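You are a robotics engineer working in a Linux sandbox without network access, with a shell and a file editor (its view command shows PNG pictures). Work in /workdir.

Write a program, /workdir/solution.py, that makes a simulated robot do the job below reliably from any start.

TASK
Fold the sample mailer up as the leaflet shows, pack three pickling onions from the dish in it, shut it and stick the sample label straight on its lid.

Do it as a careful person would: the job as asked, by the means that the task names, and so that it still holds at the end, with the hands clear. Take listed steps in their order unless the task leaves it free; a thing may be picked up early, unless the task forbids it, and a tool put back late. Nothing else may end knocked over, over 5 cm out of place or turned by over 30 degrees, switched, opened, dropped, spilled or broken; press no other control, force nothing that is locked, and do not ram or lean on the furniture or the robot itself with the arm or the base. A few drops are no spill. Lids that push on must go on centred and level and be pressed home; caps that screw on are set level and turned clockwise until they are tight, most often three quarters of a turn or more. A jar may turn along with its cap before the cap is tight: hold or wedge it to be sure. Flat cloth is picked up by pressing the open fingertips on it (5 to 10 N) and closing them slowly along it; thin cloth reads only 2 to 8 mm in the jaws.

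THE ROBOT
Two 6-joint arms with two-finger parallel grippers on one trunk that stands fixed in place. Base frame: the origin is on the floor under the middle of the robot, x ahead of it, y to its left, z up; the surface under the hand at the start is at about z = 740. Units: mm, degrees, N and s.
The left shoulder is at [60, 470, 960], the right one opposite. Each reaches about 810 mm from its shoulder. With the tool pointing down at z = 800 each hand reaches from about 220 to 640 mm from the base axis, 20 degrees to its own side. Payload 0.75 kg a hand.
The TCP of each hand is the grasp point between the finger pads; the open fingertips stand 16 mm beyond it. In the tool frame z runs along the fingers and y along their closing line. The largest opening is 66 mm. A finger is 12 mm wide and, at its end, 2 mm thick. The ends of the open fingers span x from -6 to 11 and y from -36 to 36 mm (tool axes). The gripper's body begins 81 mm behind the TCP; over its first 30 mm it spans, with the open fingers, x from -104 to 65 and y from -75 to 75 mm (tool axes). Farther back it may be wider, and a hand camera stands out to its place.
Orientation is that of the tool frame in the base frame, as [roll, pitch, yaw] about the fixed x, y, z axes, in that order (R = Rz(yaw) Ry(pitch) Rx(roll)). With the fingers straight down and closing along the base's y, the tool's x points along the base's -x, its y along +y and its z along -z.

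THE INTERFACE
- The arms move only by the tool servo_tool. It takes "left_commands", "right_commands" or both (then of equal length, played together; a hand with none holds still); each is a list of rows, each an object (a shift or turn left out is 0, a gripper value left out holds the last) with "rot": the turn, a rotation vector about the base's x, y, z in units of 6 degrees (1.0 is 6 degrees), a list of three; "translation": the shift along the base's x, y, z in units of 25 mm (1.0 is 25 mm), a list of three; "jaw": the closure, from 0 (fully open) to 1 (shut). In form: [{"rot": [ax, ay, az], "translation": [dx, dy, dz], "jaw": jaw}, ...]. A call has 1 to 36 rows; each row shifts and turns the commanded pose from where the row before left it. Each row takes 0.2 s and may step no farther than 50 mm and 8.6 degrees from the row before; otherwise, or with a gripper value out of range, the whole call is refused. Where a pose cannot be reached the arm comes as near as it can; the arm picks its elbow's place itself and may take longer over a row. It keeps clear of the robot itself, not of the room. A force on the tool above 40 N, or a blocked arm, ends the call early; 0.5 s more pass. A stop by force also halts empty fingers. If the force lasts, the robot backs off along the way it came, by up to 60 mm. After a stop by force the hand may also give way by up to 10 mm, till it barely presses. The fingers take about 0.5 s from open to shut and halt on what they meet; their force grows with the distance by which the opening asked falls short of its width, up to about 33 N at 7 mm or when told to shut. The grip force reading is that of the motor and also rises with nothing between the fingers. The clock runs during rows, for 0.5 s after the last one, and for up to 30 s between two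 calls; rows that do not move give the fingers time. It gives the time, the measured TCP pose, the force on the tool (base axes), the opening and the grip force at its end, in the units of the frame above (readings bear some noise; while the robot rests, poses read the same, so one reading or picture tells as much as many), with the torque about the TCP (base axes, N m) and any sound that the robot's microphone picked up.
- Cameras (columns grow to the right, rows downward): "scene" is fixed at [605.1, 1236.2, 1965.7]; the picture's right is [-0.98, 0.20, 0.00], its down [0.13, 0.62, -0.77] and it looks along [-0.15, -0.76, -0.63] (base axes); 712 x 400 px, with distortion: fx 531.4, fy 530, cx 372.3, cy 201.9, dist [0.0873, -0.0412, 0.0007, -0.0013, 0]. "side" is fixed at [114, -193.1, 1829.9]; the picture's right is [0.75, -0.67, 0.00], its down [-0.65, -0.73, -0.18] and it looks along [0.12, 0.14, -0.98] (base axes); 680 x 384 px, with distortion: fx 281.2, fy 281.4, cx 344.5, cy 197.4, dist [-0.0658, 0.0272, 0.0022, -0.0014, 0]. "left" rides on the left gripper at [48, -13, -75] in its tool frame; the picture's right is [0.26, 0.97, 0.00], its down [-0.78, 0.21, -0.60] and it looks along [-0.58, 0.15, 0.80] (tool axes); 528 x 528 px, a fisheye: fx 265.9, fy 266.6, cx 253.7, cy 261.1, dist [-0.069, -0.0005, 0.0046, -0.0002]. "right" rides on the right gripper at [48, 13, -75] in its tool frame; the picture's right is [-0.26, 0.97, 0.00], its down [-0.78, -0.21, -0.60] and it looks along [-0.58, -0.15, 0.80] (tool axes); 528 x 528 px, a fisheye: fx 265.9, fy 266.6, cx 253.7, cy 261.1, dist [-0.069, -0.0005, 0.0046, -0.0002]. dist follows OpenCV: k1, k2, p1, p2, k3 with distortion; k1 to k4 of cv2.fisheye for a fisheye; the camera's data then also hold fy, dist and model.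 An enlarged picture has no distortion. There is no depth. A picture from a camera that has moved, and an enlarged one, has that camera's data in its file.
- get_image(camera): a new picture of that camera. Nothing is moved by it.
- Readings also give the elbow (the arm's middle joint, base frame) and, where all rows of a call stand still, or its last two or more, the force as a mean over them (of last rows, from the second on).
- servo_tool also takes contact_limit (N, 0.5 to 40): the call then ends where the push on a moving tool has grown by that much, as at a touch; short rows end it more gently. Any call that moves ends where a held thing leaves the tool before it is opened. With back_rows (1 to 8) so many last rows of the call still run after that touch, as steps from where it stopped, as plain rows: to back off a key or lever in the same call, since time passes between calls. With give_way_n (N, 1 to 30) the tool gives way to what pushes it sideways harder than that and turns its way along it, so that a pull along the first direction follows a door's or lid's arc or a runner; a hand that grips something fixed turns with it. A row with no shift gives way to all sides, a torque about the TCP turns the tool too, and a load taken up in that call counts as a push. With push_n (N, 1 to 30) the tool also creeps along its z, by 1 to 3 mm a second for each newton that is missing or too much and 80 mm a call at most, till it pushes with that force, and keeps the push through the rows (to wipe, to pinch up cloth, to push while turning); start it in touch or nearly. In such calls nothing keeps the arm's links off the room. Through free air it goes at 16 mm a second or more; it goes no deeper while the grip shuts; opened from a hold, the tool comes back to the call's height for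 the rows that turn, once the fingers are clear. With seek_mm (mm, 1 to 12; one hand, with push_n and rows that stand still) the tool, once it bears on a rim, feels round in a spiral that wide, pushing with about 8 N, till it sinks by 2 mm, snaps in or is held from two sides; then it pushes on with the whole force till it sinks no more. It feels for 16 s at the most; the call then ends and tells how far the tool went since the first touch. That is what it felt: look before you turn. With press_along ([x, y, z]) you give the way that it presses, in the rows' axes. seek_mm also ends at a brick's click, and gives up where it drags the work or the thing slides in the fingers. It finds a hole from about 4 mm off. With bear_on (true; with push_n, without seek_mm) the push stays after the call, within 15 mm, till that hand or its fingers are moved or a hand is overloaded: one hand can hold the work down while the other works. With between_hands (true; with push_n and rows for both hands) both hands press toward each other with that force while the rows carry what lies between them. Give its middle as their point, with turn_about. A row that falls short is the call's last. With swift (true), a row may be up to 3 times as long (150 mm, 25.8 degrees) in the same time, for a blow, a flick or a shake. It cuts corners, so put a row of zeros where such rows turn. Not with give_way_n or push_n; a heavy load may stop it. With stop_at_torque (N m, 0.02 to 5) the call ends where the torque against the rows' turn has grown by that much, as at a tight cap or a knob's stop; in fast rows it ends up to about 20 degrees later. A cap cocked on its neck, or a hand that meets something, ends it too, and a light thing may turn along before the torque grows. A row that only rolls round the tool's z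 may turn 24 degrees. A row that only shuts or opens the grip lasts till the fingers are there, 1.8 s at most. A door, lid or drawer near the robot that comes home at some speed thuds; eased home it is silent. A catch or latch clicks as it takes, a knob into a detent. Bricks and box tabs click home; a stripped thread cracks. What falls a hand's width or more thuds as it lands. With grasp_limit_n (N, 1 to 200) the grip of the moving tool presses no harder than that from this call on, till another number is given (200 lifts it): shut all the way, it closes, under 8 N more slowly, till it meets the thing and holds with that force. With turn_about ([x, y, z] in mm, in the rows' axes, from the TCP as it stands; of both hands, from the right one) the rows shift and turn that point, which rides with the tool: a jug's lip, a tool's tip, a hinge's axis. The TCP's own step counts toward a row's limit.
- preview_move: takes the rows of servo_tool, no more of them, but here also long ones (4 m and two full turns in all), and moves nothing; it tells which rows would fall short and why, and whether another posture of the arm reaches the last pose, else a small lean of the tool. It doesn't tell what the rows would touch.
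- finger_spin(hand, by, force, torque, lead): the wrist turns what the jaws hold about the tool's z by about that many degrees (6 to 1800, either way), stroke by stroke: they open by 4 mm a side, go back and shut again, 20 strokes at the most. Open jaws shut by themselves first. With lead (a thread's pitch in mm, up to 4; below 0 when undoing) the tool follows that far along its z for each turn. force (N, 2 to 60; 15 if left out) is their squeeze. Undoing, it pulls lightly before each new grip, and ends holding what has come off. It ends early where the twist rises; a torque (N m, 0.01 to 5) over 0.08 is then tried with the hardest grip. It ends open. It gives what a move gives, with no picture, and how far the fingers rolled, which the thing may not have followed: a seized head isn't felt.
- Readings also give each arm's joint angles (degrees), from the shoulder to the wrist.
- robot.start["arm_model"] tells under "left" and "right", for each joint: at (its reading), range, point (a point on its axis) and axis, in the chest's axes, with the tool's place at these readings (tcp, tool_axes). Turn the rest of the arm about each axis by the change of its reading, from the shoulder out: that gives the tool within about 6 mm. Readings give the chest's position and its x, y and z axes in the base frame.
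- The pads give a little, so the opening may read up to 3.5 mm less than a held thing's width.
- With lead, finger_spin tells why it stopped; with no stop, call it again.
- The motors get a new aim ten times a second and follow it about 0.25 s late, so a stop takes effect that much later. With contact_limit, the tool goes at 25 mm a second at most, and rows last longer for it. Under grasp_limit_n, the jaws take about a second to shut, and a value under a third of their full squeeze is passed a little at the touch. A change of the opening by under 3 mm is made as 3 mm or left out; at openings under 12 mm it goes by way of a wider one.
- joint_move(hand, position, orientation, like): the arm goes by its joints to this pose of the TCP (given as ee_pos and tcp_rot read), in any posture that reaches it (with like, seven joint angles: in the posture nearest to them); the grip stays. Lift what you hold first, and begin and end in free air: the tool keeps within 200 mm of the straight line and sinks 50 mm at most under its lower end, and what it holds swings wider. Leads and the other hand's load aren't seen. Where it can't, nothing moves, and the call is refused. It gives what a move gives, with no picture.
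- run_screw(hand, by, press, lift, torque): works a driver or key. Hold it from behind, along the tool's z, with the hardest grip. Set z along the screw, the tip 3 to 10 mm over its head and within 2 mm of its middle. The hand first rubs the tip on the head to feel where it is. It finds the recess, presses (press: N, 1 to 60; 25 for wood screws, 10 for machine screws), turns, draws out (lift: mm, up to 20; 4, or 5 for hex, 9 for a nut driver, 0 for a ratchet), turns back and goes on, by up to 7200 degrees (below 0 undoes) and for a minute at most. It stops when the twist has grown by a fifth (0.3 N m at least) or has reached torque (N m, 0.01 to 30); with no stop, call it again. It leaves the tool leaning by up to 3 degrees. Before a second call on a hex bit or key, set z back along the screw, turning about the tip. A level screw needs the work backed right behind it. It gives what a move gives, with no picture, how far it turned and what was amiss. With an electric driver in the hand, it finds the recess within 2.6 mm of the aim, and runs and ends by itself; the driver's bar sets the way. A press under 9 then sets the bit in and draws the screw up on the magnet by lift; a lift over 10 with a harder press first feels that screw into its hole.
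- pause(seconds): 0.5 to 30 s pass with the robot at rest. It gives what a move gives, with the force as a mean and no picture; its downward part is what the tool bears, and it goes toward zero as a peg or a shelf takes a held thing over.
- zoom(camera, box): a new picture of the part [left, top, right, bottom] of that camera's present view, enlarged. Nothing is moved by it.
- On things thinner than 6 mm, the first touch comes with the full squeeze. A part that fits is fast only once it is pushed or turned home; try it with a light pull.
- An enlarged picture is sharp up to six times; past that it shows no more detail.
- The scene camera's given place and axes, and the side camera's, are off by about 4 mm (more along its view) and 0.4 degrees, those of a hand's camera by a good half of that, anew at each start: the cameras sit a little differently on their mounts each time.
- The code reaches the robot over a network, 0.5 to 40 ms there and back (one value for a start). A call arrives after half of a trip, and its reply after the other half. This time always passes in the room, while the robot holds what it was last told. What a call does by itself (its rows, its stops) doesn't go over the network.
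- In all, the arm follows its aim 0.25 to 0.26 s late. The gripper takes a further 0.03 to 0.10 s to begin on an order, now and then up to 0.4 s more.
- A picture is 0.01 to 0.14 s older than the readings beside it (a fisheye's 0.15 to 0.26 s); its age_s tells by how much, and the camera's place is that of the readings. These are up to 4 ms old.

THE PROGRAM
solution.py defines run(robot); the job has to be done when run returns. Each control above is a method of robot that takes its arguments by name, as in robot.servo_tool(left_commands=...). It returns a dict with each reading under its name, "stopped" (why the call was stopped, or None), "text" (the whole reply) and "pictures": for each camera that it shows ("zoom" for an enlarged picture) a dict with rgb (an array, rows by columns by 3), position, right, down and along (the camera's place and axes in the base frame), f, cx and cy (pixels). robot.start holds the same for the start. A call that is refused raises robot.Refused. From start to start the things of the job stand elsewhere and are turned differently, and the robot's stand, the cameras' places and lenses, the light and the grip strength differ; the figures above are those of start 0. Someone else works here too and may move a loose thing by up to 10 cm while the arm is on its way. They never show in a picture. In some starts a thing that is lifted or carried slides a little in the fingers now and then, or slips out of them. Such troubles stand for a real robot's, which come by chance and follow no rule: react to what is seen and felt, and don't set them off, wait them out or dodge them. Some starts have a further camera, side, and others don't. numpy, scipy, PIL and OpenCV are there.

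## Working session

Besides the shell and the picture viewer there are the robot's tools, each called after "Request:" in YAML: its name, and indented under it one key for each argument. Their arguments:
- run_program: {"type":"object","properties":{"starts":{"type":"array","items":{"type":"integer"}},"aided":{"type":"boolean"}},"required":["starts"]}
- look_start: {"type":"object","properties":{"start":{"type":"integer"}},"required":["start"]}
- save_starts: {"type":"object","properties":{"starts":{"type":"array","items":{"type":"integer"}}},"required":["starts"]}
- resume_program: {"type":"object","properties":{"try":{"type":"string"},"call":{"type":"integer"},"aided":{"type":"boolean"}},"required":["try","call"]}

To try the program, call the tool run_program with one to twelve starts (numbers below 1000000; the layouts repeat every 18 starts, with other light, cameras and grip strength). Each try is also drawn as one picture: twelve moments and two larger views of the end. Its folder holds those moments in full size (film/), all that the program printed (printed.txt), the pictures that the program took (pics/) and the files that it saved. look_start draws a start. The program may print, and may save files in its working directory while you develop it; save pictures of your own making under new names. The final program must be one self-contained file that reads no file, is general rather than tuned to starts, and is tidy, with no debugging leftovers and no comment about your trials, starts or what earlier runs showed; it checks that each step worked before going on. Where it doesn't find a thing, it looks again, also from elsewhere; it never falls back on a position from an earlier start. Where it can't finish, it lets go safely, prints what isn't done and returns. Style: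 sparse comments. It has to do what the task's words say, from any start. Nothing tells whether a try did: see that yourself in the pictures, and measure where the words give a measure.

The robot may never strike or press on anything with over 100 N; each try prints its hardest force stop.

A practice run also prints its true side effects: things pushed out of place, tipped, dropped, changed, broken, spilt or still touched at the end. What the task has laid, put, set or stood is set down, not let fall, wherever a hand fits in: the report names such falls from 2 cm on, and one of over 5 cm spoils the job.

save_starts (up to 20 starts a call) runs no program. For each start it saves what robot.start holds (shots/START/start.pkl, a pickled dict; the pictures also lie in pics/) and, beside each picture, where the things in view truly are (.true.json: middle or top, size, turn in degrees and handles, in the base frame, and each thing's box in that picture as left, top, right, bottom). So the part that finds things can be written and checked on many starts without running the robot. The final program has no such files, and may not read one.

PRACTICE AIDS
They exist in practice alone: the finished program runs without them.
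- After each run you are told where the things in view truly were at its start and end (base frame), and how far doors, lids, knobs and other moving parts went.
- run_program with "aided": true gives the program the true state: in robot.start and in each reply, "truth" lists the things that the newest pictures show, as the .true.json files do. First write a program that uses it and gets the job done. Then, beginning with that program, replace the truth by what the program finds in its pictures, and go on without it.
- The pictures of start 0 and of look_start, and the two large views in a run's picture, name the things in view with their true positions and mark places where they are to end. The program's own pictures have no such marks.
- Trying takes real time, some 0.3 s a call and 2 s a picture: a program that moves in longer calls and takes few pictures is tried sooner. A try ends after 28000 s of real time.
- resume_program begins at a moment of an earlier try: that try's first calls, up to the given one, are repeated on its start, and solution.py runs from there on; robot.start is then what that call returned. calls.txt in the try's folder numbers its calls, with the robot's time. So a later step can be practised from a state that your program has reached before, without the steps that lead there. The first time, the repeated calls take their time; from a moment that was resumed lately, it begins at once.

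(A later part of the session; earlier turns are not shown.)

```bash
cd /workdir; cat src/e_arm.py src/f_rig.py
```

```text
JOINTS = (0, 1, 3, 4, 5, 6)
STIFFNESS = vec(1.3, 4.0, 4.5, 0.7, 2.6, 0.15)  # N m a degree


class FixedCamera:
    """A room camera's error of place and aim."""

    def __init__(self):
        self.errors = np.zeros(6)
        self.spread = np.diag(np.repeat([5.0, 0.4], 3) ** 2)

    def state(self):
        return None

    def camera(self, given, state):
        T = shifted(given, self.errors)
        return T, T[:3, 3], np.eye(6)


class Hand:
    """One arm: its readings, its last command, and the model of where it truly is."""

    def __init__(self, name, start):
        self.name, self.side = name, 1 if name == "left" else -1
        model = start["arm_model"][name]
        chest = vec(*start["chest position"])
        self.at = np.array(model["at"])[list(JOINTS)]
        self.range = np.array(model["range"])[list(JOINTS)]
        self.points = np.array(model["point"])[list(JOINTS)] + chest
        self.axes = np.array([unit(model["axis"][j]) for j in JOINTS])
        axes = Rotation.from_matrix(np.array(model["tool_axes"]).T).as_matrix()
        self.home = pose(axes, model["tcp"] + chest)
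        self.update(start)
        self.jaw = 0.0
        # A joint rests short of its command: by its play in the way it last went, and by its sag.
        self.lag = vec(0.18, 0.7, 0.4, 0.16, 0.18, 0.12, 0.66, 0.53, 0.38, 0.38, 0.2, 0.7, 0.4)
        self.lag_spread = np.diag(np.r_[np.zeros(6), 0.03 + 0.12 * self.lag] ** 2)
        self.restart()
        # Joint offsets, then the shift and turn of the camera on its mount.
        self.errors = np.zeros(12)
        self.spread = np.diag(vec(0.6, 0.8, 0.8, 2.5, 2.5, 3.5, 2.5, 2.5, 2.5, 0.25, 0.25, 0.25) ** 2)
        self.local = np.zeros(6)

    def update(self, reply):
        n = self.name
        R = Rotation.from_euler("xyz", reply[n + "_tcp_rot"], degrees=True).as_matrix()
        self.read = pose(R, reply[n + "_ee_pos"])
        self.q = np.array(reply[n + "_joint angles"], float)[list(JOINTS)]
        self.force = vec(*reply[n + "_ft_force"])
        self.width = reply[n + "_gripper_width"]

    def restart(self):
        """At the start and after a stop, the command is the one that keeps the arm where it is."""
        self.goal, self.bend, self.lean, self.push = self.q.copy(), np.zeros(6), np.zeros(6), np.zeros(3)
        self.command = self.chain(self.q + self.lag_terms(self.q) @ self.lag)[0]
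        self.lag_spread[:6, :6] += np.diag([2, 2, 3, 0.8, 0.5, 0.2]) ** 2

    def step(self, q, jaw, push):
        """The servo row that brings the arm to these joint angles, pushing with that force."""
        bend = self.deflection(q, push)
        self.lean = np.clip(self.lean + (q + bend - self.goal - self.bend) / 0.15, -1, 1)
        self.goal, self.bend, self.jaw, self.push = q, bend, jaw, push
        d = difference(self.chain(q + bend + self.lag_terms(q) @ self.lag)[0], self.command)
        d /= max(1, np.linalg.norm(d[:3]) / 49, np.linalg.norm(d[3:]) / 8.5)
        self.command = shifted(self.command, d)
        return {"translation": (d[:3] / 25).tolist(), "rot": (d[3:] / 6).tolist(), "jaw": float(jaw)}

    def lag_terms(self, q):
        T, axes, points = self.chain(q)
        weight = T[:3, 3] - 120 * T[:3, 2]
        levers = ((1, (weight - points[1]) / 400), (2, (weight - points[2]) / 300),
                  (1, (points[2] - points[1]) / 300), (3, T[:3, 2]), (4, T[:3, 2]))
        A = np.hstack([np.diag(self.lean), np.zeros((6, 7))])
        for k, (j, lever) in enumerate(levers):
            A[j, 6 + k] = axes[j] @ np.cross(lever, Z)
        for j in (1, 2):
            A[j, 10 + j] = self.lean[j] * (abs(A[j, 5 + j]) - 1)
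        return A

    def learn_lag(self, drift):
        """Refines the lag, and where the command really lies, from a hand at rest in free air."""
        J, P = self.jacobian(self.q)[1], self.lag_spread
        P[:3, :3] += np.eye(3) * drift ** 2
        H = np.hstack([-np.eye(6), J @ self.lag_terms(self.q)])
        H[3:, 3:6] = -self.read[:3, :3]
        noise = J @ np.diag((0.25 + self.lag[:6] * (1 - np.abs(self.lean))) ** 2) @ J.T + 0.01 * np.eye(6)
        gain = P @ H.T @ np.linalg.inv(H @ P @ H.T + noise)
        step = gain @ (difference(self.command, self.read) - H[:, 6:] @ self.lag)
        self.lag_spread = P - gain @ H @ P
        self.lag = self.lag + step[6:]
        self.command = shifted(self.command, np.r_[step[:3], self.read[:3, :3] @ step[3:6]])

    def chain(self, q):
        """Tool pose, and each joint's axis and point, at these joint angles."""
        T, axes, points = np.eye(4), [], []
        turns = Rotation.from_rotvec(self.axes * np.radians(q - self.at)[:, None]).as_matrix()
        for R, a, p in zip(turns, self.axes, self.points):
            axes.append(T[:3, :3] @ a)
            points.append(apply(T, p))
            T = T @ pose(R, p - R @ p)
        return T @ self.home, np.array(axes), np.array(points)

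    def jacobian(self, q):
        T, axes, points = self.chain(q)
        return T, np.vstack([np.radians(np.cross(axes, T[:3, 3] - points)).T, axes.T])

    def state(self):
        return self.q.copy(), self.read.copy()

    def corrected(self, q, read):
        return self.chain(q + self.errors[:6])[0] @ inv(self.chain(q)[0]) @ read

    def camera(self, given, state):
        """True camera pose, the TCP, and how both change with each calibration error."""
        tool = self.corrected(*state)
        T = tool @ shifted(np.eye(4), self.errors[6:]) @ inv(state[1]) @ given
        J = self.jacobian(state[0] + self.errors[:6])[1]
        return T, tool[:3, 3], np.hstack([J, np.kron(np.eye(2), tool[:3, :3])])

    @property
    def T(self):
        """Where the tool truly is."""
        return shifted(self.corrected(self.q, self.read), self.local)

    @property
    def aimed(self):
        """Where the tool is meant to be."""
        return shifted(self.chain(self.goal + self.errors[:6])[0], self.local)

    def deflection(self, q, force):
        return np.degrees(self.jacobian(q)[1][:3].T @ force) / 1000 / STIFFNESS

    def solve(self, target, q, offset=0.0):
        """Joint angles near q that give this pose, and by how much they miss it."""
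        scale = vec(1, 1, 1, 3, 3, 3)
        for _ in range(30):
            T, J = self.jacobian(q)
            e = difference(target, T) * scale
            if np.abs(e).max() < 0.05:
                break
            J = J * scale[:, None]
            step = np.linalg.solve(J.T @ J + 0.01 * np.eye(6), J.T @ e)
            q = np.clip(q + step / max(1, np.abs(step).max() / 15), *(self.range.T + [[3], [-3]] + offset))
        return q, np.abs(e).max()

    def posture(self, target):
        """Joint angles for a pose, with the elbow up and the wrist bent down."""
        for roll in (0, 110, -110):
            q, miss = self.solve(shifted(target, -self.local), vec(40, 20, 80, 0, 70, roll), self.errors[:6])
            if miss < 1.5 and q[4] > 0:
                return q - self.errors[:6]
        raise OutOfReach(f"the {self.name} hand can't reach {np.round(target[:3, 3])}")


def difference(A, B):
    return np.r_[A[:3, 3] - B[:3, 3], rotvec(A[:3, :3] @ B[:3, :3].T)]


def shifted(T, d):
    d = np.asarray(d, float)
    R = T[:3, :3] if len(d) == 3 else from_rotvec(d[3:]) @ T[:3, :3]
    return pose(R, T[:3, 3] + d[:3])


def between(A, B, t):
    return shifted(A, difference(B, A) * t)


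class Rig:
    """Both arms and the cameras; poses given to it are true ones in the base frame."""

    def __init__(self, robot):
        self.robot = robot
        self.left, self.right = Hand("left", robot.start), Hand("right", robot.start)
        self.hands = (self.left, self.right)
        self.sources = {name: FixedCamera() for name in robot.start["pictures"]}
        self.sources.update(left=self.left, right=self.right)
        self.reply = robot.start

    def take(self, reply):
        self.reply = reply
        heard(reply)
        for hand in self.hands:
            hand.update(reply)
        return reply

    def wait(self, seconds=0.5):
        self.take(self.robot.pause(seconds=seconds))

    def shot(self, camera, box=None):
        if box is None:
            picture = self.robot.get_image(camera=camera)["pictures"][camera]
        else:
            picture = self.robot.zoom(camera=camera, box=[int(b) for b in box])["pictures"]["zoom"]
        source = self.sources[camera]
        return Shot(picture, source, (0.8, 0.2) if source in self.hands else (0.3, 0.02))

    def plan(self, paths, speed, spin):
        """Joint angles, jaw values and pushes, row by row, for paths played in step."""
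        rows = {hand: [] for hand in paths}
        q = {h: h.goal + h.errors[:6] for h in paths}
        here = {h: (h.aimed, h.jaw, h.push) for h in paths}
        for k in range(max(len(path) for path in paths.values())):
            goal = {}
            for hand, path in paths.items():
                step = path[min(k, len(path) - 1)]
                step = step if isinstance(step, tuple) else (step,)
                goal[hand] = [old if new is None else new for new, old in zip(step + (None, None), here[hand])]
            count = 1
            for hand in paths:
                d = difference(goal[hand][0], here[hand][0])
                count = max(count, np.linalg.norm(d[:3]) / speed, np.linalg.norm(d[3:]) / spin,
                            np.linalg.norm(goal[hand][2] - here[hand][2]) / 4)
            count = int(np.ceil(count - 1e-3))
            for hand in paths:
                (A, _, a), (B, jaw, b) = here[hand], goal[hand]
                for t in np.arange(1, count + 1) / count:
                    target = shifted(between(A, B, t), -hand.local)
                    q[hand], miss = hand.solve(target, q[hand], hand.errors[:6])
                    if miss > 1.5:
                        raise OutOfReach(f"the {hand.name} hand can't reach {np.round(target[:3, 3])} ({np.round(q[hand])})")
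                    rows[hand].append((q[hand] - hand.errors[:6], jaw, a + (b - a) * t))
            here = goal
        return rows

    def play(self, rows, **options):
        while count := min(36, len(next(iter(rows.values())))):
            commands = {hand.name + "_commands": [hand.step(*row) for row in path[:count]] for hand, path in rows.items()}
            stopped = self.take(self.robot.servo_tool(**commands, **options))["stopped"]
            if stopped:
                log("STOP", stopped[:70])
                rows = {h: rows.get(h) or [(h.goal, h.jaw, h.push)] * len(next(iter(rows.values()))) for h in self.hands}
                for hand in self.hands:
                    hand.restart()
                row = re.search(r"row (\d+).*held thing", stopped)
                if not row:
                    return stopped
                count = int(row[1]) - 1 if int(row[1]) > 1 else 0
            rows = {hand: path[count:] for hand, path in rows.items()}
        return None

    def move(self, paths, speed=30, spin=7, **options):
        """paths: hand -> poses, or (pose, jaw, push) with None for no change. Tells why it was stopped, if it was."""
        return self.play(self.plan(paths, speed, spin), **options)

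    def swing(self, goals):
        """Takes each hand to its (joint angles, jaw) by the joints, so that the wrist rolls the way it can."""
        count = 1
        for hand, (q, _) in goals.items():
            poses = [hand.chain(p)[0] for p in np.linspace(hand.goal, q, 9)]
            d = np.array([difference(A, B) for A, B in zip(poses, poses[1:])]) * 8
            count = max(count, *np.linalg.norm(d[:, :3], axis=1) / 32, *np.linalg.norm(d[:, 3:], axis=1) / 7.5)
        rows = {h: [(p, jaw, np.zeros(3)) for p in np.linspace(h.goal, q, int(count) + 2)[1:]]
                for h, (q, jaw) in goals.items()}
        if stopped := self.play(rows):
            raise Failed(f"a hand met something on its way: {stopped}")

    def fly(self, paths, speed=30, spin=7, within=None):
        """A move through free air; with a tolerance, the hands are then trimmed to it."""
        rows = self.plan(paths, speed, spin)
        stopped = self.play({hand: path + path[-1:] for hand, path in rows.items()})
        for attempt in range(5):
            if stopped:
                raise Failed(f"a hand met something on its way: {stopped}")
            for hand in rows:
                hand.learn_lag(0.2 if attempt == 0 else 1.0)
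            rows = {h: [(h.goal, h.jaw, h.push)] * 2 for h in rows
                    if within and attempt < 4 and np.linalg.norm(difference(h.aimed, h.T)[:3]) > within}
            if not rows:
                return
            for hand in rows:
                off = hand.goal - hand.q
                hand.lean = np.where(np.abs(off) > 0.12, np.sign(off), hand.lean)
            stopped = self.play(rows)
```

```bash
cd /workdir; cat src/g_job.py src/h_fold.py; cat exp/dev.py
```

```text
def lean(degrees, heading=0.0):
    """The way from the fingertips to the wrist: tilted from upright toward u, turned by heading toward v."""
    return vec(sin(degrees) * cos(heading), sin(degrees) * sin(heading), cos(degrees))


def facing(degrees, heading, roll):
    """The camera's side of a leaning hand: toward the robot at no heading and roll, upward at a roll of 90."""
    level = vec(sin(heading), -cos(heading), 0)
    return level * cos(roll) + np.cross(level, lean(degrees, heading)) * sin(roll)


class Bench:
    """Moves given in the mailer's frame. side is 1 for the right hand and -1 for the left, which mirrors u."""

    def __init__(self, rig, mailer):
        self.rig, self.mailer = rig, mailer

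    def hand(self, side):
        return self.rig.right if side > 0 else self.rig.left

    def along(self, side, v):
        return self.mailer.T[:3, :3] @ (vec(side, 1, 1) * v)

    def tool(self, side, at, back, camera=-Y, finger=None, gap=66.0):
        """Tool pose with the shut fingertips at a point, or the tip of the finger that lies toward `finger`."""
        R = aim(-self.along(side, back), self.along(side, camera))
        tip = vec(2, 0, 16)
        if finger is not None:
            tip[1] = np.sign(R[:, 1] @ self.along(side, finger)) * (gap / 2 + 0.5)
        return pose(R, apply(self.mailer.T, vec(side, 1, 1) * at) - R @ tip)

    def above(self, T, height):
        return shifted(T, (0, 0, max(0.0, TABLE + height - T[2, 3])))

    def rise(self, hands, height):
        paths = {h: [(self.above(h.aimed, height), None, np.zeros(3))] for h in hands if h.aimed[2, 3] < TABLE + height - 2}
        if paths:
            self.rig.fly(paths)

    def rest(self, hand):
        """Joint angles at which a hand waits on its own side of the mailer."""
        return hand.posture(self.tool(-hand.side, vec(250, -25, 130), Z))

    def park(self, *sides, height=100):
        hands = [self.hand(side) for side in sides]
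        self.rise(hands, height)
        self.rig.swing({h: (np.r_[self.rest(h)[:3], h.goal[3:]], h.jaw) for h in hands})
        self.rig.swing({h: (self.rest(h), h.jaw) for h in hands})

    def travel(self, goals, height=60, within=1.5):
        """Each hand rises, crosses over at that height and comes down to its (pose, jaw)."""
        self.rise(goals, height)
        ends = {h: (h.posture(self.above(T, height)), jaw) for h, (T, jaw) in goals.items()}
        turning = {h: end for h, end in ends.items() if np.abs(end[0] - h.goal)[3:].max() > 70}
        if turning:
            self.rig.swing({h: (np.r_[self.rest(h)[:3], h.goal[3:]], h.jaw) for h in turning})
            self.rig.swing({h: (np.r_[h.goal[:3], q[3:]], jaw) for h, (q, jaw) in turning.items()})
        self.rig.swing(ends)
        self.rig.fly({h: [T] for h, (T, _) in goals.items()}, within=within)

    def go(self, side, T, jaw, height=60):
        self.travel({self.hand(side): (T, jaw)}, height)

    def expect(self, **angles):
        self.mailer.angles.update(angles)

    def touch(self, goals, force):
        """Lowers each hand from over its pose till it presses on what lies there."""
        rig = self.rig
        rig.move({h: [shifted(T, (0, 0, 6))] * 2 for h, T in goals.items()}, speed=6)
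        heights = {h: [h.T[2, 3] - T[2, 3]] for h, T in goals.items()}
        for h in goals:
            h.command = shifted(h.command, (0, 0, heights[h][0] - 6))
        moving = list(goals)
        for height in np.arange(1.5, -14, -2):
            rig.move({h: [shifted(goals[h], (0, 0, height))] for h in moving}, speed=3)
            for h in moving:
                heights[h].append(h.T[2, 3] - goals[h][2, 3])
            moving = [h for h in moving if heights[h][-1] < height + 2.6 or heights[h][-2] > heights[h][-1] + 0.7]
            if not moving:
                break
        else:
            raise Failed("a hand felt no surface under it")
        for h, T in goals.items():
            log("   touch", h.name, np.array(heights[h]), "xy", (h.T - T)[:2, 3], h.force)
            h.local[2] -= heights[h][-1]
        rig.move({h: [(T, None, -force * Z)] for h, T in goals.items()})

    def hold(self, side, at, back, camera=-Y, height=60, force=18):
        """Presses the card on the table with one hand's shut fingertips."""
        hand, T = self.hand(side), self.tool(side, vec(*at, CARD + 1), back, camera)
        self.go(side, shifted(T, (0, 0, 22)), 1, height)
        self.touch({hand: T}, force)

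    def lift_off(self, *sides):
        hands = [self.hand(side) for side in sides]
        self.rig.move({h: [(shifted(h.aimed, (0, 0, 15)), None, np.zeros(3))] for h in hands}, speed=8)

    def drag(self, place, points):
        """Slides the card to a place under both hands' fingertips."""
        def tools():
            R = self.mailer.T[:3, :3].T
            return {self.hand(s): self.tool(s, vec(*points, CARD + 1), R @ lean(25, -90 * s) * (s, 1, 1),
                                            R @ -X * (s, 1, 1)) for s in (1, -1)}

        self.travel({h: (shifted(T, (0, 0, 22)), 1) for h, T in tools().items()})
        self.touch(tools(), 9)
        first, paths = self.mailer.place, {h: [] for h in self.rig.hands}
        last = tools()
        for t in np.linspace(0.2, 1, 5):
            self.mailer.place = first + (place - first) * t * 1.2
            for h, T in tools().items():
                paths[h].append((T, None, -9 * Z + 3 * unit(T[:3, 3] - last[h][:3, 3] + 1e-6)))
            last = tools()
        self.rig.move(paths, speed=16, spin=5)
        self.lift_off(1, -1)

    def scoop(self, side, hinge, out, length, angle, force, camera=-Y, height=60):
        """Bends a flat flap up: one fingertip bears on its edge and carries it by friction. Tells if it held."""
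        rig, hand, out = self.rig, self.hand(side), vec(*out, 0)
        back = out * sin(8) + Z * cos(8)

        def at(r, a, rise=0.0):
            return self.tool(side, vec(*hinge, 0.3 + rise) + r * (out * cos(a) + Z * sin(a)), back, camera, out)

        def push(a):
            return self.along(side, -0.85 * force * (out * cos(a) + Z * sin(a)))

        self.go(side, at(length + 5, 0, 22), 0, height)
        self.touch({hand: at(length + 5, 0)}, 4)
        rig.move({hand: [(at(length, 0), None, push(0) - 4 * Z)]}, speed=3)
        where(self,hand,'edge',at(length,0))
        rig.move({hand: [(hand.aimed, 1, push(0) - down * Z) for down in np.repeat((3, 2, 1, 0), 3)]}, grasp_limit_n=force)
        where(self,hand,'seat',at(length,0))
        rig.move({hand: [(at(length, a), None, push(a)) for a in (6, 12, 18, 24, 30)]}, speed=3)
        lifted = hand.width
        rig.wait(1.2)
        held = hand.width > max(30, lifted - 7)
        where(self,hand,'top %d %s'%(lifted,held),at(length,30))
        angle = angle if held else 30
        if angle > 30:
            rig.move({hand: [(at(length, a), None, push(a)) for a in np.linspace(30, angle, 5)[1:]]}, speed=3)
            where(self,hand,'top')
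        rig.move({hand: [(at(length + 6, angle), 0, np.zeros(3)), at(length + 16, angle)]}, speed=4, grasp_limit_n=200)
        return held


def suffix(side):
    return "R" if side > 0 else "L"


def arc(a, r):
    """A point at that angle and distance from a side wall's foot."""
    return 98.3 + r * cos(a), 1.5 + r * sin(a)


class Folder(Bench):
    """The folds of the leaflet. Creases spring back by nearly half, so each is bent well past square."""

    def steady(self, side):
        """Holds the mailer by its base, between the raised walls."""
        self.hold(side, (45, -5), lean(25, -15), Y, height=90)

    def rock(self, side, degrees):
        """Tips the mailer back by its lid, which lifts all of its front off the table."""
        def at(a):
            a = self.mailer.angles["back"] + a
            return self.tool(side, vec(55, 56.5 + 130 * cos(a) - 6, 1.5 + 130 * sin(a)), lean(40, -50), facing(40, -50, -90))

        self.go(side, at(9), 1, 120)
        self.rig.move({self.hand(side): [at(0), at(-degrees / 2), at(-degrees)]}, speed=6)
        return [at(-degrees / 2), at(0), at(12)]

    def front_wall(self):
        rig, hand = self.rig, self.hand(1)

        def tool(u, v, w, tilt):
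            return self.tool(1, vec(u, v, w), lean(tilt, -70), vec(3, 1, 0), -Y)

        def at(a, r, u, down=0.0):
            out, inward = vec(0, -cos(a), sin(a)), vec(0, sin(a), cos(a))
            return tool(*vec(u, -56.5, 1.5) + r * out - 2 * inward, np.interp(a, (30, 90), (28, 20))), 0, self.along(1, 3.3 * a / r * (inward - down * out))

        release = self.rock(-1, 23)
        rep(self, 'rocked', 'front', 'back')
        self.go(1, tool(45, -130, 36, 28), 0, 100)
        rig.move({hand: [tool(38, -115, 14, 28), tool(35, -93, 5, 28)]}, speed=6)
        rep(self, 'under', 'front', 'back', pic=(0, 0, 40))
        rig.move({self.hand(-1): release}, speed=8)
        self.hold(-1, (40, 2), lean(39, -7), facing(39, -7, 141), height=90, force=22)
        rep(self, 'pressed', 'front', 'back', pic=(0, 0, 40))
        self.expect(front=88)
        rig.move({hand: [at(a, r, 35) for a, r in ((15, 34), (35, 36), (55, 44), (72, 50), (92, 52))]}, speed=5)
        rep(self, 'up', 'front', 'back')
        rig.wait(1)
        rig.move({hand: [(at(a, 54, 35)[0], 0, np.zeros(3)) for a in (70, 45, 20)]}, speed=8)
        self.expect(front=45)
        self.lift_off(-1)
        rep(self, 'rest', 'front', 'back');sync(self)
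        self.hold(-1, (165, 10), lean(20), height=100)
        rig.fly({hand: [at(20, 54, -25)[0]]})
        self.expect(front=138)
        rig.move({hand: [at(a, r, -25, 0.5) for a, r in ((45, 56), (75, 56), (95, 53), (115, 50), (130, 47), (141, 45))]},
                 speed=4)
        rep(self, 'over', 'front', 'back', pic=(0, 0, 40))
        rig.wait(2)
        rig.move({hand: [(at(a, 50, -25)[0], 0, np.zeros(3)) for a in (110, 85, 60)]}, speed=8)
        self.expect(front=72)
        rig.fly({hand: [self.above(hand.aimed, 110)]})
        rep(self, 'rest', 'front', 'back')

    def ear(self, side, end):
        """end is 1 at the back wall and -1 at the front wall."""
        rig, hand = self.rig, self.hand(side)
        name = ("back" if end > 0 else "front") + "ear" + suffix(side)

        back = lean(50, -10)

        def at(a, r, w, force=0.0):
            out, inward = vec(cos(a), -end * sin(a), 0), vec(-sin(a), -end * cos(a), 0)
            tip = vec(95, end * 58.5, w) + r * out - (3 + 6 * abs(cos(a))) * inward
            return self.tool(side, tip, back, facing(50, -10, 0)), 1, self.along(side, force * inward)

        self.go(side, at(-22, 65, 58)[0], 1, height=58)
        rig.fly({hand: [at(-25, 45, 32)[0]]})
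        self.expect(**{name: 130})
        rig.move({hand: [at(a, r, w, 0.025 * a) for a, r, w in
                         ((0, 42, 30), (30, 42, 28), (55, 40, 25), (80, 38, 22), (105, 38, 20), (133, 38, 20))]}, speed=6)
        rep(self, name, name, 'front', 'back', pic=(0, 0, 40))
        rig.wait(1)
        self.expect(**{name: 68})
        rig.move({hand: [at(a, r, w) for a, r, w in ((100, 42, 22), (70, 48, 25), (45, 60, 35), (35, 72, 58))]}, speed=10)
        rep(self, 'rest', name, 'front', 'back')

    def roll_pose(self, side, u, w, tilt, gap, force=0.0, pitch=0.0):
        T = self.tool(side, vec(u, pitch / 3 - 5, w), turn(X, pitch) @ lean(tilt), -Y, -X, gap)
        return T, 1 - gap / 66, self.along(side, -force * X)

    def roll(self, side):
        """Sweeps a side strip up and over the ears, ending with the wall between the open fingers."""
        rig, hand, s = self.rig, self.hand(side), suffix(side)
        for v in (0, -5, 5, 0):
            self.scoop(side, (166.6, v), (1, 0), 67.7, 66, 4.5, height=75)
            sync(self)
            rep(self, 'rest', 'outer' + s, 'top' + s, 'inner' + s)
            if self.mailer.angles["inner" + s] + self.mailer.angles["top" + s] > 22:
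                break
        else:
            raise Failed("a side wall won't come off the table")

        def ramp(u, w, tilt, force=0):
            return self.tool(side, vec(u, 0, w), lean(tilt), -Y, X), 0, self.along(side, -force * X)

        rig.fly({hand: [ramp(238, 55, 12), ramp(232, 14, 16)]})
        rig.move({hand: [ramp(207, 14, 28, 1)] + [ramp(*arc(a, 104), 28, 1) for a in range(15, 91, 15)]}, speed=7)
        rep(self, 'swept', 'outer' + s, 'top' + s, 'inner' + s, pic=(-60, 0, 40))
        rig.move({hand: [ramp(*p) for p in ((*arc(70, 106), 25), (170, 95, 20), (200, 140, 15), (235, 140, 15))]}, speed=14)
        rep(self, 'rest', 'outer' + s, 'top' + s, 'inner' + s, pic=(-60, 0, 40))
        rig.fly({hand: [self.roll_pose(side, *p) for p in ((225, 130, 25, 0), (210, 50, 45, 0), (*arc(20, 98), 48, 0))]})
        path = ((*arc(30, 80), 48, 0, 1), (*arc(45, 79), 46, 0, 1), (*arc(60, 79), 43, 0, 1), (*arc(66, 79), 41, 15, 1),
                (*arc(71, 79), 39, 30, 1), (*arc(76, 79), 37, 45, 1))
        rig.move({hand: [self.roll_pose(side, *p) for p in path]}, speed=6, spin=4)
        rep(self, 'rolled', 'outer' + s, 'top' + s, 'inner' + s, 'front', 'back', pic=(-70, 0, 40), size=200)

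    def ear_pose(self, side, u, w, gap, force=0.0):
        T = self.tool(side, vec(u, 5, w), lean(72, -5), facing(72, -5, -90))
        return T, 1 - gap / 66, self.along(side, vec(-0.2, 0, -1) * force)

    def square(self, side):
        """Draws the front and back walls upright by pressing on one side's ears and closing the fingers."""
        rig, hand = self.rig, self.hand(side)
        for gap in (22, 32):
            rig.fly({hand: [self.ear_pose(side, 64, 86, 66)]}, within=1.5)
            self.touch({hand: self.ear_pose(side, 64, 71, 66)[0]}, 14)
            rig.move({hand: [self.ear_pose(side, *p, 16) for p in ((60, 71, 66), (58, 69, 46), (58, 67.5, gap))]}, speed=3)
            ears(self)
            if gap < 30:
                rig.move({hand: [self.ear_pose(side, 60, 82, gap)]}, speed=5)

    def pinch(self, side):
        rig, hand, s = self.rig, self.hand(side), suffix(side)
        for p in ((57, 79, 30, 50), (58, 66, 20, 45), (66, 44, 8, 35), (76, 32, 4, 24), (86, 28, 0, 13), (91, 28, 0, 4)):
            rig.move({hand: [self.roll_pose(side, *p, 0, 26)] * 2}, speed=4, spin=4, grasp_limit_n=20)
            rep(self, 'pinch', 'outer' + s, 'top' + s, 'inner' + s, 'backear' + s)
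            log(hand.width, rig.reply.get(hand.name + '_grasp_force'), 'click' in rig.reply.get('text', ''))
        for w in (24, 18):
            rig.move({hand: [(self.roll_pose(side, 91, w, 0, 4, 0, 26)[0], None, -12 * Z)] * 2}, speed=3)
            rep(self, 'down', 'outer' + s, 'top' + s, 'inner' + s, 'backear' + s)
            log(hand.width, rig.reply.get(hand.name + '_grasp_force'), 'click' in rig.reply.get('text', ''))

import pickle, os
LOG = None
def log(*a):
    global LOG
    if LOG is None:
        LOG = open('log.txt', 'w')
    print(*[np.round(x,1) if isinstance(x,(float,np.floating)) else x for x in a], file=LOG, flush=True)
np.set_printoptions(precision=1, suppress=True, linewidth=200)
TRUE_NAMES = {'front wall':'front','back wall':'back','lid':'lid','tuck flap':'tuck'}
for _s,_S in (('left','L'),('right','R')):
    for _a,_b in (('outer wall','outer'),('wall top','top'),('inner wall','inner'),('front ear','frontear'),('back ear','backear'),('lid wing','wing')):
        TRUE_NAMES[_s+' '+_a]=_b+_S
def truth(reply):
    out={}
    for t in reply.get('truth',[]):
        if t['name']=='sample mailer': out['at']=(*t['centre'],t['yaw'],t['tilt'])
        elif 'now' in t: out[TRUE_NAMES[t['name'][14:]]]=t['now']
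    return out
def snap(g,tag,P=None,size=260,cams=('scene',),say=False):
    from PIL import Image
    out={}
    for cam in cams:
        if cam in ('left','right'):
            r=g.robot.get_image(camera=cam);im=r['pictures'][cam]['rgb']
        else:
            v=View(g.views[cam]);c=v.project(P);s=size*v.f[0]/np.linalg.norm(P-v.T[:3,3])
            h,w=v.rgb.shape[:2]
            box=[max(0,c[0]-s*.7),max(0,c[1]-s*.5),min(w,c[0]+s*.7),min(h,c[1]+s*.5)]
            r=g.robot.zoom(camera=cam,box=[int(b) for b in box]);im=r['pictures']['zoom']['rgb']
        im=np.ascontiguousarray(im);cv2.putText(im,tag,(5,18),0,.6,(255,255,0),1,cv2.LINE_AA)
        snap.n=getattr(snap,'n',0)+1
        os.makedirs('snap',exist_ok=True);Image.fromarray(im).save(f'snap/{snap.n:03d}_{tag}_{cam}.png')
        out.update(truth(r))
    if say: log('  ',tag,out)
    return out
def calib(robot):
    g=Rig(robot);g.views=robot.start['pictures']
    t=truth(robot.start)['at'];M=Mailer(t[0],t[1],t[3])
    g.fly({h:[pose(aim(-Z,-X),(300,330*h.side,980))] for h in g.hands})
    shots=[g.shot(c) for c in g.sources if c not in('left','right')]
    for P,z,x in (((330,130,900),(0,0,-1),(-1,0,0)),((330,130,860),(0,-.2,-1),(0,1,0)),((330,130,840),(0,-.6,-1),(1,.8,0)),((330,130,860),(0,-.2,-1),(0,1,0)),((300,130,860),(-.3,-.5,-1),(-1,0,0)),((300,130,860),(.4,0,-1),(-1,-1,0))):
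        g.fly({h:[pose(aim(vec(1,h.side,1)*z,vec(1,h.side,1)*x),vec(1,h.side,1)*P)] for h in g.hands});log([difference(h.T,h.aimed)[:3] for h in g.hands])
        shots+=[g.shot(h.name) for h in g.hands]
    first={s:s.spread for s in g.sources.values()}
    for k in range(2):
        for s in first: s.spread=first[s]
        for s in shots: s.place()
        M=fit(M,shots,reaches=(40,30,20,10,5,3) if k==0 else (6,3,3),learn=True)
        log(M.place,M.support,M.cost,g.left.errors,g.right.errors)
    log(np.sqrt(np.diag(g.left.spread)))
    log([h.lag*10 for h in g.hands])
    return g,M
def save(g,M,name):
    r=g.robot;g.robot=None
    def flat(o): return {k:v for k,v in o.__dict__.items()}
    pickle.dump(dict(views=g.views,M=flat(M),src={k:flat(v) for k,v in g.sources.items()}),open(name+'.pkl','wb'))
    g.robot=r;log('saved',name,'t',g.reply['time'])
def restore(robot,path):
    d=pickle.load(open(path,'rb'))
    g=Rig.__new__(Rig);g.robot=robot;g.views=d['views'];g.sources={}
    for k,v in d['src'].items():
        c=Hand if k in('left','right') else FixedCamera
        o=c.__new__(c);o.__dict__.update(v);g.sources[k]=o
    g.left,g.right=g.sources['left'],g.sources['right'];g.hands=(g.left,g.right)
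    M=Mailer(0,0,0);M.__dict__.update(d['M'])
    g.wait()
    return g,M
TIP=vec(2,0,17)
def tipat(M,p,z,x,tip=TIP):
    R=aim(vec(*z),vec(*x));return M.T@pose(R,vec(*p)-R@tip)
def tip(M,h,tip=TIP): return apply(inv(M.T)@h.T,tip)
def mf(M,h): return M.T[:3,:3].T@h.force
def follow(g,M,T0):
    """dev: shift M by the true change of place since T0 (truth 'at')"""
    a=truth(g.reply).get('at')
    if a is None: return T0
    M.place=M.place+vec(a[0]-T0[0],a[1]-T0[1],a[3]-T0[3]);return a
BODY={'rail':((-25,-77,-112),(25,77,-82)),'cam':((40,-32,-100),(65,32,-75)),'lump':((-104,-27,-150),(-30,27,-105)),'wrist':((-35,-35,-235),(35,35,-112))}
def _pts(lo,hi):
    g=np.stack(np.meshgrid(*[np.linspace(a,b,max(2,int((b-a)/12)+1)) for a,b in zip(lo,hi)],indexing='ij'),-1).reshape(-1,3)
    return g[np.any((g==lo)|(g==hi),1)]
BPTS=np.vstack([_pts(*b) for b in BODY.values()])
def bdist(T,P):
    q=apply(inv(T),P);best=(1e9,'',0)
    for n,(lo,hi) in BODY.items():
        d=np.maximum(lo-q,q-hi);d=np.linalg.norm(np.maximum(d,0),axis=1)+np.minimum(d.max(1),0)
        if d.min()<best[0]: best=(d.min(),n,d.argmin())
    return best
def clearance(b,limit=12):
    g=b.rig;out=[];M=b.mailer.copy();M.angles.update({k:v for k,v in getattr(b,'seen',{}).items() if k!='at'})
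    F=M.frames()[EDGE_PANEL];E=np.einsum('kij,kj->ki',F[:,:3,:3],EDGE_AT)+F[:,:3,3]
    for h in g.hands:
        P=apply(h.T,BPTS);n=h.name[0]
        d=np.maximum(P[:,0]-175,np.maximum(P[:,2]-850,805-P[:,2])).min()
        if d<limit: out.append(f'{n}:platform {d:.0f}')
        if P[:,2].min()-TABLE<limit: out.append(f'{n}:table {P[:,2].min()-TABLE:.0f}')
        d,part,k=bdist(h.T,E)
        if d<limit: out.append(f'{n}:{part}-{list(PANELS)[EDGE_PANEL[k]]} {d:.0f}')
    d=bdist(g.left.T,apply(g.right.T,BPTS))
    if d[0]<40: out.append(f'hands {d[0]:.0f}')
    return ' '.join(out)
def rep(b,tag,*names,pic=None,cams=('scene',),size=330):
    """dev: log truth; pic -> snapshot"""
    if not hasattr(b,'seen'): b.seen={}
    b.seen.update(truth(b.rig.reply))
    if pic is not None: b.seen.update(snap(b.rig,tag,apply(b.mailer.T,pic),size,cams))
    log(tag,' '.join(f'{n}={b.seen.get(n,np.nan):.0f}' for n in names),'at',[int(a) for a in b.seen.get('at',[])],clearance(b))
def sync(b):
    """dev: place the model by the truth"""
    b.seen.update(truth(b.rig.robot.get_image(camera='scene')))
    a=b.seen['at'];b.mailer.place=vec(a[0],a[1],a[3])+b.bias
    b.mailer.angles.update({k:v for k,v in b.seen.items() if k!='at'})
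def load(robot,path,cls):
    g,M=restore(robot,path);b=cls(g,M);b.seen=truth(robot.get_image(camera='scene'))
    d=pickle.load(open(path,'rb'));a=b.seen['at']
    b.bias=d.get('bias',M.place-vec(a[0],a[1],a[3]));b.__dict__.update(d.get('extra',{}))
    return b
def keep(b,name):
    save(b.rig,b.mailer,name);d=pickle.load(open(name+'.pkl','rb'));d['bias']=b.bias
    d['extra']={k:v for k,v in b.__dict__.items() if k not in('rig','mailer','seen','bias')};pickle.dump(d,open(name+'.pkl','wb'))
def where(b,h,tag,T=None,pic=None):
    T=h.aimed if T is None else T
    t=truth(b.rig.reply);at=t.pop('at',[])
    log('   ',tag,'err',b.mailer.T[:3,:3].T@(h.T-T)[:3,3],'w',h.width,'g',b.rig.reply.get(h.name+'_grasp_force'),[int(a) for a in at],' '.join(f'{k}={v:.0f}' for k,v in t.items() if abs(v)>1.5 and k[:3] in('inn','top','out','win')))
    if getattr(b,'pics',0): snap(b.rig,tag,h.T[:3,3],90,b.pics)
def ears(b):
    r=b.rig.robot.get_image(camera='side' if 'side' in b.rig.views else 'scene')
    log('   ears',{t['name'][14:-4]:(t['centre'][2]-740,t['now']) for t in r['truth'] if t['name'].endswith(' ear')})
def close_up(b,cam,P,half,tag):
    from PIL import Image
    g=b.rig;s=g.shot(cam);P=apply(b.mailer.T,P);c=s.project(P);r=half*s.f[0]/np.linalg.norm(P-s.T[:3,3])
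    rr=g.robot.zoom(camera=cam,box=[int(max(0,c[0]-r)),int(max(0,c[1]-r)),int(min(527,c[0]+r)),int(min(527,c[1]+r))]);im=np.ascontiguousarray(rr['pictures']['zoom']['rgb'])
    cv2.putText(im,tag,(5,18),0,.6,(255,255,0),1,cv2.LINE_AA);snap.n=getattr(snap,'n',0)+1
    os.makedirs('snap',exist_ok=True);Image.fromarray(im).save(f'snap/{snap.n:03d}_{tag}_{cam}.png')
def sounds(g): return [l for l in g.reply['text'].split('\n') if 'sound' in l.lower() or 'click' in l]
def heard(r):
    for l in r.get('text','').split('\n'):
        if not l.startswith(('left','right','time','chest','stopped','truth')) and l.strip() and not l.startswith(('[','{',' ')): log('HEARD',l[:150],[k for k in r if not k.startswith(('left','right','chest'))])
```

```bash
cd /workdir; cat exp/e8.py exp/e12.py exp/e20.py exp/e22.py; cat dry.py; cat clr.py | head -70
```

```text
def run(robot):
    b=load(robot,'/workdir/runs/018_start7/s0.pkl',Bench);g=b.rig;L,R=g.hands
    b.drag(vec(295,-30,-90),(112,88));sync(b);rep(b,'drag')
    b.travel({R:(b.tool(1,vec(150,60,70),lean(10)),0)})
    b.hold(-1,(30,180),lean(35),force=14)
    b.scoop(1,(87.3,187),(1,0),55.2,30,4.5);rep(b,'scoop','wingR','lid')
    b.lift_off(-1);sync(b)
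    b.hold(-1,(51,-12),lean(46,-15),facing(46,-15,12));rep(b,'hold')
    keep(b,'s2')
    def T(a,r,u,roll,tilt=58,yaw=0):
        return b.tool(1,vec(u,56.5+r*cos(a)+2*sin(a),1.5+r*sin(a)-2*cos(a)),lean(tilt,yaw),vec(0,-cos(roll),-sin(roll)),vec(0,sin(roll),-cos(roll)))
    b.travel({R:(T(3,130,160,0),0)});rep(b,'before','wingR')
    g.move({R:[T(1.5,130,150,0),T(1.5,130,130,0),T(4,130,110,0)]},speed=6);rep(b,'under','wingR','lid','back')
    for k in ((12,128,95,10),(25,125,82,25),(45,120,75,45,58,5),(70,115,70,70,58,10),(98,110,70,90,58,12)):
        g.move({R:[T(*k)]},speed=6,spin=4);rep(b,f'a{k[0]}','wingR','backearR','lid','back',pic=(50,100,60) if k[0] in (25,98) else None)
    g.wait(3)
    g.move({R:[T(70,115,70,70,58,10),T(45,125,70,50,58,5)]},speed=8);rep(b,'back','lid','back')
    b.lift_off(-1);rep(b,'off','lid','back');sync(b)
    b.hold(-1,(165,20),lean(30));rep(b,'hold','back')
    keep(b,'s3')
    for k in ((70,110,70,70,58,10),(95,96,70,90,58,12),(120,84,70,100,58,12),(140,76,70,100,58,12)):
        g.move({R:[T(*k)]},speed=6,spin=4);rep(b,f'a{k[0]}','wingR','backearR','lid','back',pic=(50,0,60) if k[0] in (140,) else None)
    g.wait(10)
    g.move({R:[T(120,84,70,100,58,12),T(95,92,70,90,58,12),T(75,100,70,80,58,10)]},speed=8);g.move({R:[T(70,110,170,80,58,10)]},speed=12);rep(b,'rest','wingR','backearR','lid','back',pic=(50,50,60))
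    b.lift_off(-1);sync(b);keep(b,'s4')

def run(robot):
    b=load(robot,'/workdir/runs/036_start7/s5.pkl',Folder);g=b.rig;L,R=g.hands;b.expect(back=71)
    b.front_wall();b.park(-1);sync(b);keep(b,'s6')
    if b.seen.get('front',70)<50: return
    b.steady(1)
    b.ear(-1,-1);b.ear(-1,1);rep(b,'end',pic=(0,0,40));keep(b,'s7')

def run(robot):
    b=load(robot,'/workdir/runs/076_start7/s9.pkl',Folder);g=b.rig;L,R=g.hands;sync(b)
    N=('outerL','topL','innerL','front','back')
    def at(u,w,tilt,gap=58,f=0,pitch=0,down=0):
        T,j,F=b.roll_pose(-1,u,w,tilt,gap,f,pitch);return T,j,F-down*Z
    def say(tag):
        rep(b,tag+' w %.0f g %.1f err %s'%(L.width,g.reply.get('left_grasp_force'),b.mailer.T[:3,:3].T@(L.T-L.aimed)[:3,3])+str(sounds(g)),*N)
    g.fly({L:[at(195,60,38,30),at(*arc(28,88),38,30)]},within=1.5);sync(b);say('out')
    g.move({R:[(R.aimed,1-40/66,R.push*0.6)]*3},speed=3);sync(b);say('eased %.0f'%R.width)
    g.move({L:[at(*p) for p in ((*arc(40,74),38,30,1),(*arc(60,74),38,45,1),(*arc(80,74),33,58,2),(97,75,30,58,3))]},speed=4,spin=4);say('up')
    for p in ((93,74,30,58,3,0,2),(90,71,30,58,3,0,4),(88,67,28,58,2,5,5),(87,63,25,58,1,10,5),(86,58,20,58,0,16,4),(84,50,14,40,0,24,2),(80,40,6,24,0,26)):
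        g.move({L:[at(*p)]*2},speed=3,spin=4);say(str(np.round(p[:3])))
    g.move({L:[at(86,32,0,13,0,26)]*3+[at(91,28,0,4,0,26)]*6},speed=4,grasp_limit_n=15);say('pinch')
    g.move({L:[(at(91,22,0,4,0,26)[0],None,-12*Z)]*2},speed=3);say('down')
    keep(b,'s10')
    g.move({L:[b.roll_pose(-1,85,24,0,22,0,26)]*4},speed=5,grasp_limit_n=200);say('open')
    g.move({L:[b.roll_pose(-1,70,24,0,50,0,26)]*3},speed=5);say('open')

def run(robot):
    b=load(robot,'/workdir/runs/081_start7/s10.pkl',Folder);g=b.rig;L,R=g.hands;sync(b)
    N=('outerL','topL','innerL','front','back')
    def at(u,w,tilt,gap=58,f=0,pitch=0,down=0):
        T,j,F=b.roll_pose(-1,u,w,tilt,gap,f,pitch);return T,j,F-down*Z
    def say(tag):
        rep(b,tag+' w %.0f g %.1f err %s'%(L.width,g.reply.get('left_grasp_force'),b.mailer.T[:3,:3].T@(L.T-L.aimed)[:3,3]),*N)
    g.move({L:[at(80,16,0,32,0,26)]*4+[at(80,95,0,32,0,26)]},speed=8,grasp_limit_n=200);say('open')
    g.move({R:[b.ear_pose(1,62,90,50),b.ear_pose(1,150,110,50)]},speed=8);sync(b);say('Roff');keep(b,'s11')
    T=b.tool(-1,vec(80,0,68),lean(72,-5),facing(72,-5,-90))
    b.go(-1,shifted(T,(0,0,22)),1-30/66,120);say('over')
    b.touch({L:T},8);say('8')
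    g.move({L:[(T,None,-18*Z)]*2});say('18')
    g.move({L:[(T,None,-24*Z)]*2});say('24');snap(g,'p',apply(b.mailer.T,(-60,0,50)),220)
    b.lift_off(-1);say('off');g.wait(10);sync(b);say('later')
"""kinematic dry run of solution.py: catches reach errors and logs clearances"""
import sys,os,traceback,pickle,numpy as np
sys.path.insert(0,'/workdir');import clr
os.makedirs('/tmp/dry',exist_ok=True);os.chdir('/tmp/dry')
import solution as S
S.LOG=sys.stdout;LIM=float(os.environ.get('LIM',6));B=[];LAST={}
def play(self,rows,**o):
    b=B[0];M=b.mailer;C=clr.cloud([M.angles]);C=(S.apply(M.T,C[0]),C[1]);worst={};notes=[]
    def note(k,d): worst[k]=min(worst.get(k,999),d)
    for h,p in rows.items():
        Q=np.array([h.goal]+[r[0] for r in p]);d=np.abs(np.diff(Q,axis=0)).max()
        if d>22 or np.abs(Q[:,4]).min()<14: notes.append(f'{h.name} step {d:.0f} q6 {np.abs(Q[:,4]).min():.0f}')
        if np.abs(Q[:,5]).max()>165: notes.append(f'{h.name} q7 {np.abs(Q[:,5]).max():.0f}')
    n=len(next(iter(rows.values())))
    for k in sorted(set(list(range(0,n,2))+[n-1])):
        for h,p in rows.items(): h.goal,h.jaw,h.push=p[k];h.q=h.goal.copy();h.read=h.chain(h.q)[0];h.width=66*(1-h.jaw)
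        for h in self.hands:
            T=h.T;c=h.name[0]+':';A=S.apply(T,clr.body(h.width)[3]);Bd=S.apply(T,clr.body(h.width)[4])
            d,part,i=clr.dist(T,h.width,C[0],0,4)
            if part: note(c+part+'-'+C[1][i],d-1.5)
            d,part,i=clr.dist(T,h.width,C[0],4)
            if part: note(c+'fing-'+C[1][i],d-1.5)
            note(c+'platform',np.maximum(A[:,0]-175,np.maximum(A[:,2]-850,805-A[:,2])).min());note(c+'table',Bd[:,2].min()-743)
            U=S.apply(S.inv(M.T),A);note(c+'feeder',np.maximum(290-U[:,0],U[:,2]-78).min());note(c+'onions',np.hypot(np.maximum(U[:,0]+302,0),U[:,2]-24).min()-23)
        note('hands',clr.dist(self.left.T,self.left.width,A[::2])[0]-15)
    bad=[f'{k} {d:.0f}' for k,d in worst.items() if d<min(LIM,LAST.get(k,99)-2)]+notes;LAST.clear();LAST.update(worst)
    if bad:
        st=[f for f in traceback.extract_stack() if f.filename.endswith('solution.py')]
        print('  !','>'.join(f.name for f in st[1:] if f.name not in('fly','move')),st[min(1,len(st)-1)].lineno,', '.join(bad))
S.Rig.play=play;S.Rig.wait=lambda *a:None;S.Hand.learn_lag=lambda *a:None
S.Bench.touch=lambda self,goals,force:self.rig.move({h:[T] for h,T in goals.items()})
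S.snap=lambda *a,**k:{};S.truth=lambda r:{};S.sync=lambda b:None;S.keep=lambda *a:None;S.ears=S.where=S.rep=lambda *a,**k:None
def load(robot,path,cls):
    g,M=S.restore(robot,path);g.reply={};b=cls(g,M);b.seen={};b.bias=0
    b.__dict__.update(pickle.load(open(path,'rb')).get('extra',{}));B.append(b);b.mailer.angles.update(eval(os.environ.get('ANG','{}')));return b
S.load=load;S.DRY=True
try: S.run(None)
except Exception as e:
    tb=traceback.extract_tb(sys.exc_info()[2]);print('FAIL',repr(e));[print('  ',f.lineno,f.line[:110]) for f in tb[1:4]+tb[-1:]]
from lib import *
np.set_printoptions(precision=1,suppress=True,linewidth=200)
BODY={'rail':((-25,-77,-112),(25,77,-82)),'cam':((40,-25,-100),(65,25,-75)),'lump':((-104,-27,-150),(-30,27,-105)),'wrist':((-35,-35,-235),(35,35,-112))}
def boxes(gap):
    B=dict(BODY)
    for k,z in enumerate(range(6,-80,-11)):
        d=16-z+5;hx=min(29,7+d*.27)
        for s in (1,-1):
            a,b=gap/2+d*.06,gap/2+2+d*.38
            B[f'f{k}{"+-"[s<0]}']=((2-hx,min(s*a,s*b),z-11),(2+hx,max(s*a,s*b),z))
    return list(B),np.array([b[0] for b in B.values()],float),np.array([b[1] for b in B.values()],float)
def _pts(lo,hi,step=14):
    g=np.stack(np.meshgrid(*[np.linspace(a,b,max(2,int((b-a)/step)+1)) for a,b in zip(lo,hi)],indexing='ij'),-1).reshape(-1,3)
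    return g[np.any((g==lo)|(g==hi),1)]
_c={}
def body(gap):
    gap=round(gap)
    if gap not in _c:
        n,lo,hi=boxes(gap);_c[gap]=(n,lo,hi,np.vstack([_pts(a,b) for a,b in zip(lo,hi)]),np.vstack([_pts(a,b) for a,b in zip(lo[:4],hi[:4])]))
    return _c[gap]
G=np.mgrid[-240:240:12,-125:295:12,0:1].reshape(3,-1).T.astype(float)
PP={n:np.vstack([G[in_outline(n,G)],EDGE_AT[EDGE_PANEL==k][::2]]) for k,n in enumerate(PANELS)}
def cloud(states,skip=()):
    P=[];N=[]
    for a in states:
        a={k+s if k+s in PANELS else k:v for k,v in a.items() for s in 'LR'}
        for n,F in panel_frames(a).items():
            if n in skip: continue
            p=apply(F,PP[n]);p=p[p[:,2]>4]
            P.append(p);N+= [n]*len(p)
    return np.vstack(P),N
def dist(T,gap,P,first=0,last=99):
    n,lo,hi,_,_=body(gap)
    if not len(P): return 999,'',0
    q=apply(inv(T),P)[:,None];d=np.maximum(lo[first:last]-q,q-hi[first:last]);d=np.linalg.norm(np.maximum(d,0),axis=2)+np.minimum(d.max(2),0)
    i,j=np.unravel_index(d.argmin(),d.shape);return d[i,j],n[first+j],i
def clear(T,gap,C,x0,other=None,fingers=True,room=265):
    """T in the mailer frame (yaw -90). list of (clearance, what)"""
    A=apply(T,body(gap)[3]);Bd=apply(T,body(gap)[4]);out=[]
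    d,p,i=dist(T,gap,C[0],0,99 if fingers else 4)
    if len(C[0]): out.append((d-1.5,p+'-'+C[1][i]))
    out.append((np.maximum(A[:,1]+x0-175,np.maximum(A[:,2]-110,65-A[:,2])).min(),'platform'))
    out.append((Bd[:,2].min()-3,'table'))
    out.append((np.maximum(room-A[:,0],A[:,2]-78).min(),'feeder'))
    out.append((np.maximum(A[:,0]+275,A[:,2]-48).min(),'onions'))
    if other: out.append((dist(other[0],other[1],A)[0]-10,'hands'))
    return sorted(out)
class _R: left=right=None
B0=Bench(_R(),Mailer(0,0,0))
def tool(*a,**k): return shifted(B0.tool(*a,**k),(0,0,-TABLE))
def cam(tilt,heading,roll):
    """camera side: roll 0 = toward the robot when heading is 0, 90 = up/inward"""
    b=lean(tilt,heading);h=vec(sin(heading),-cos(heading),0);return h*cos(roll)+np.cross(h,b)*sin(roll)
def show(c,n=3): return ' '.join(f'{w}:{d:.0f}' for d,w in c[:n])
def search(f,x,lo,hi,n=500,seed=0):
    r=np.random.default_rng(seed);x=np.array(x,float);lo=np.array(lo,float);hi=np.array(hi,float);best=f(x)
    for k in range(n):
        y=np.clip(x+r.normal(size=len(x))*(hi-lo)*(0.3 if k<n/3 else 0.05)*(r.random(len(x))<.6),lo,hi);v=f(y)
        if v>best: best,x=v,y
    return x,best
```

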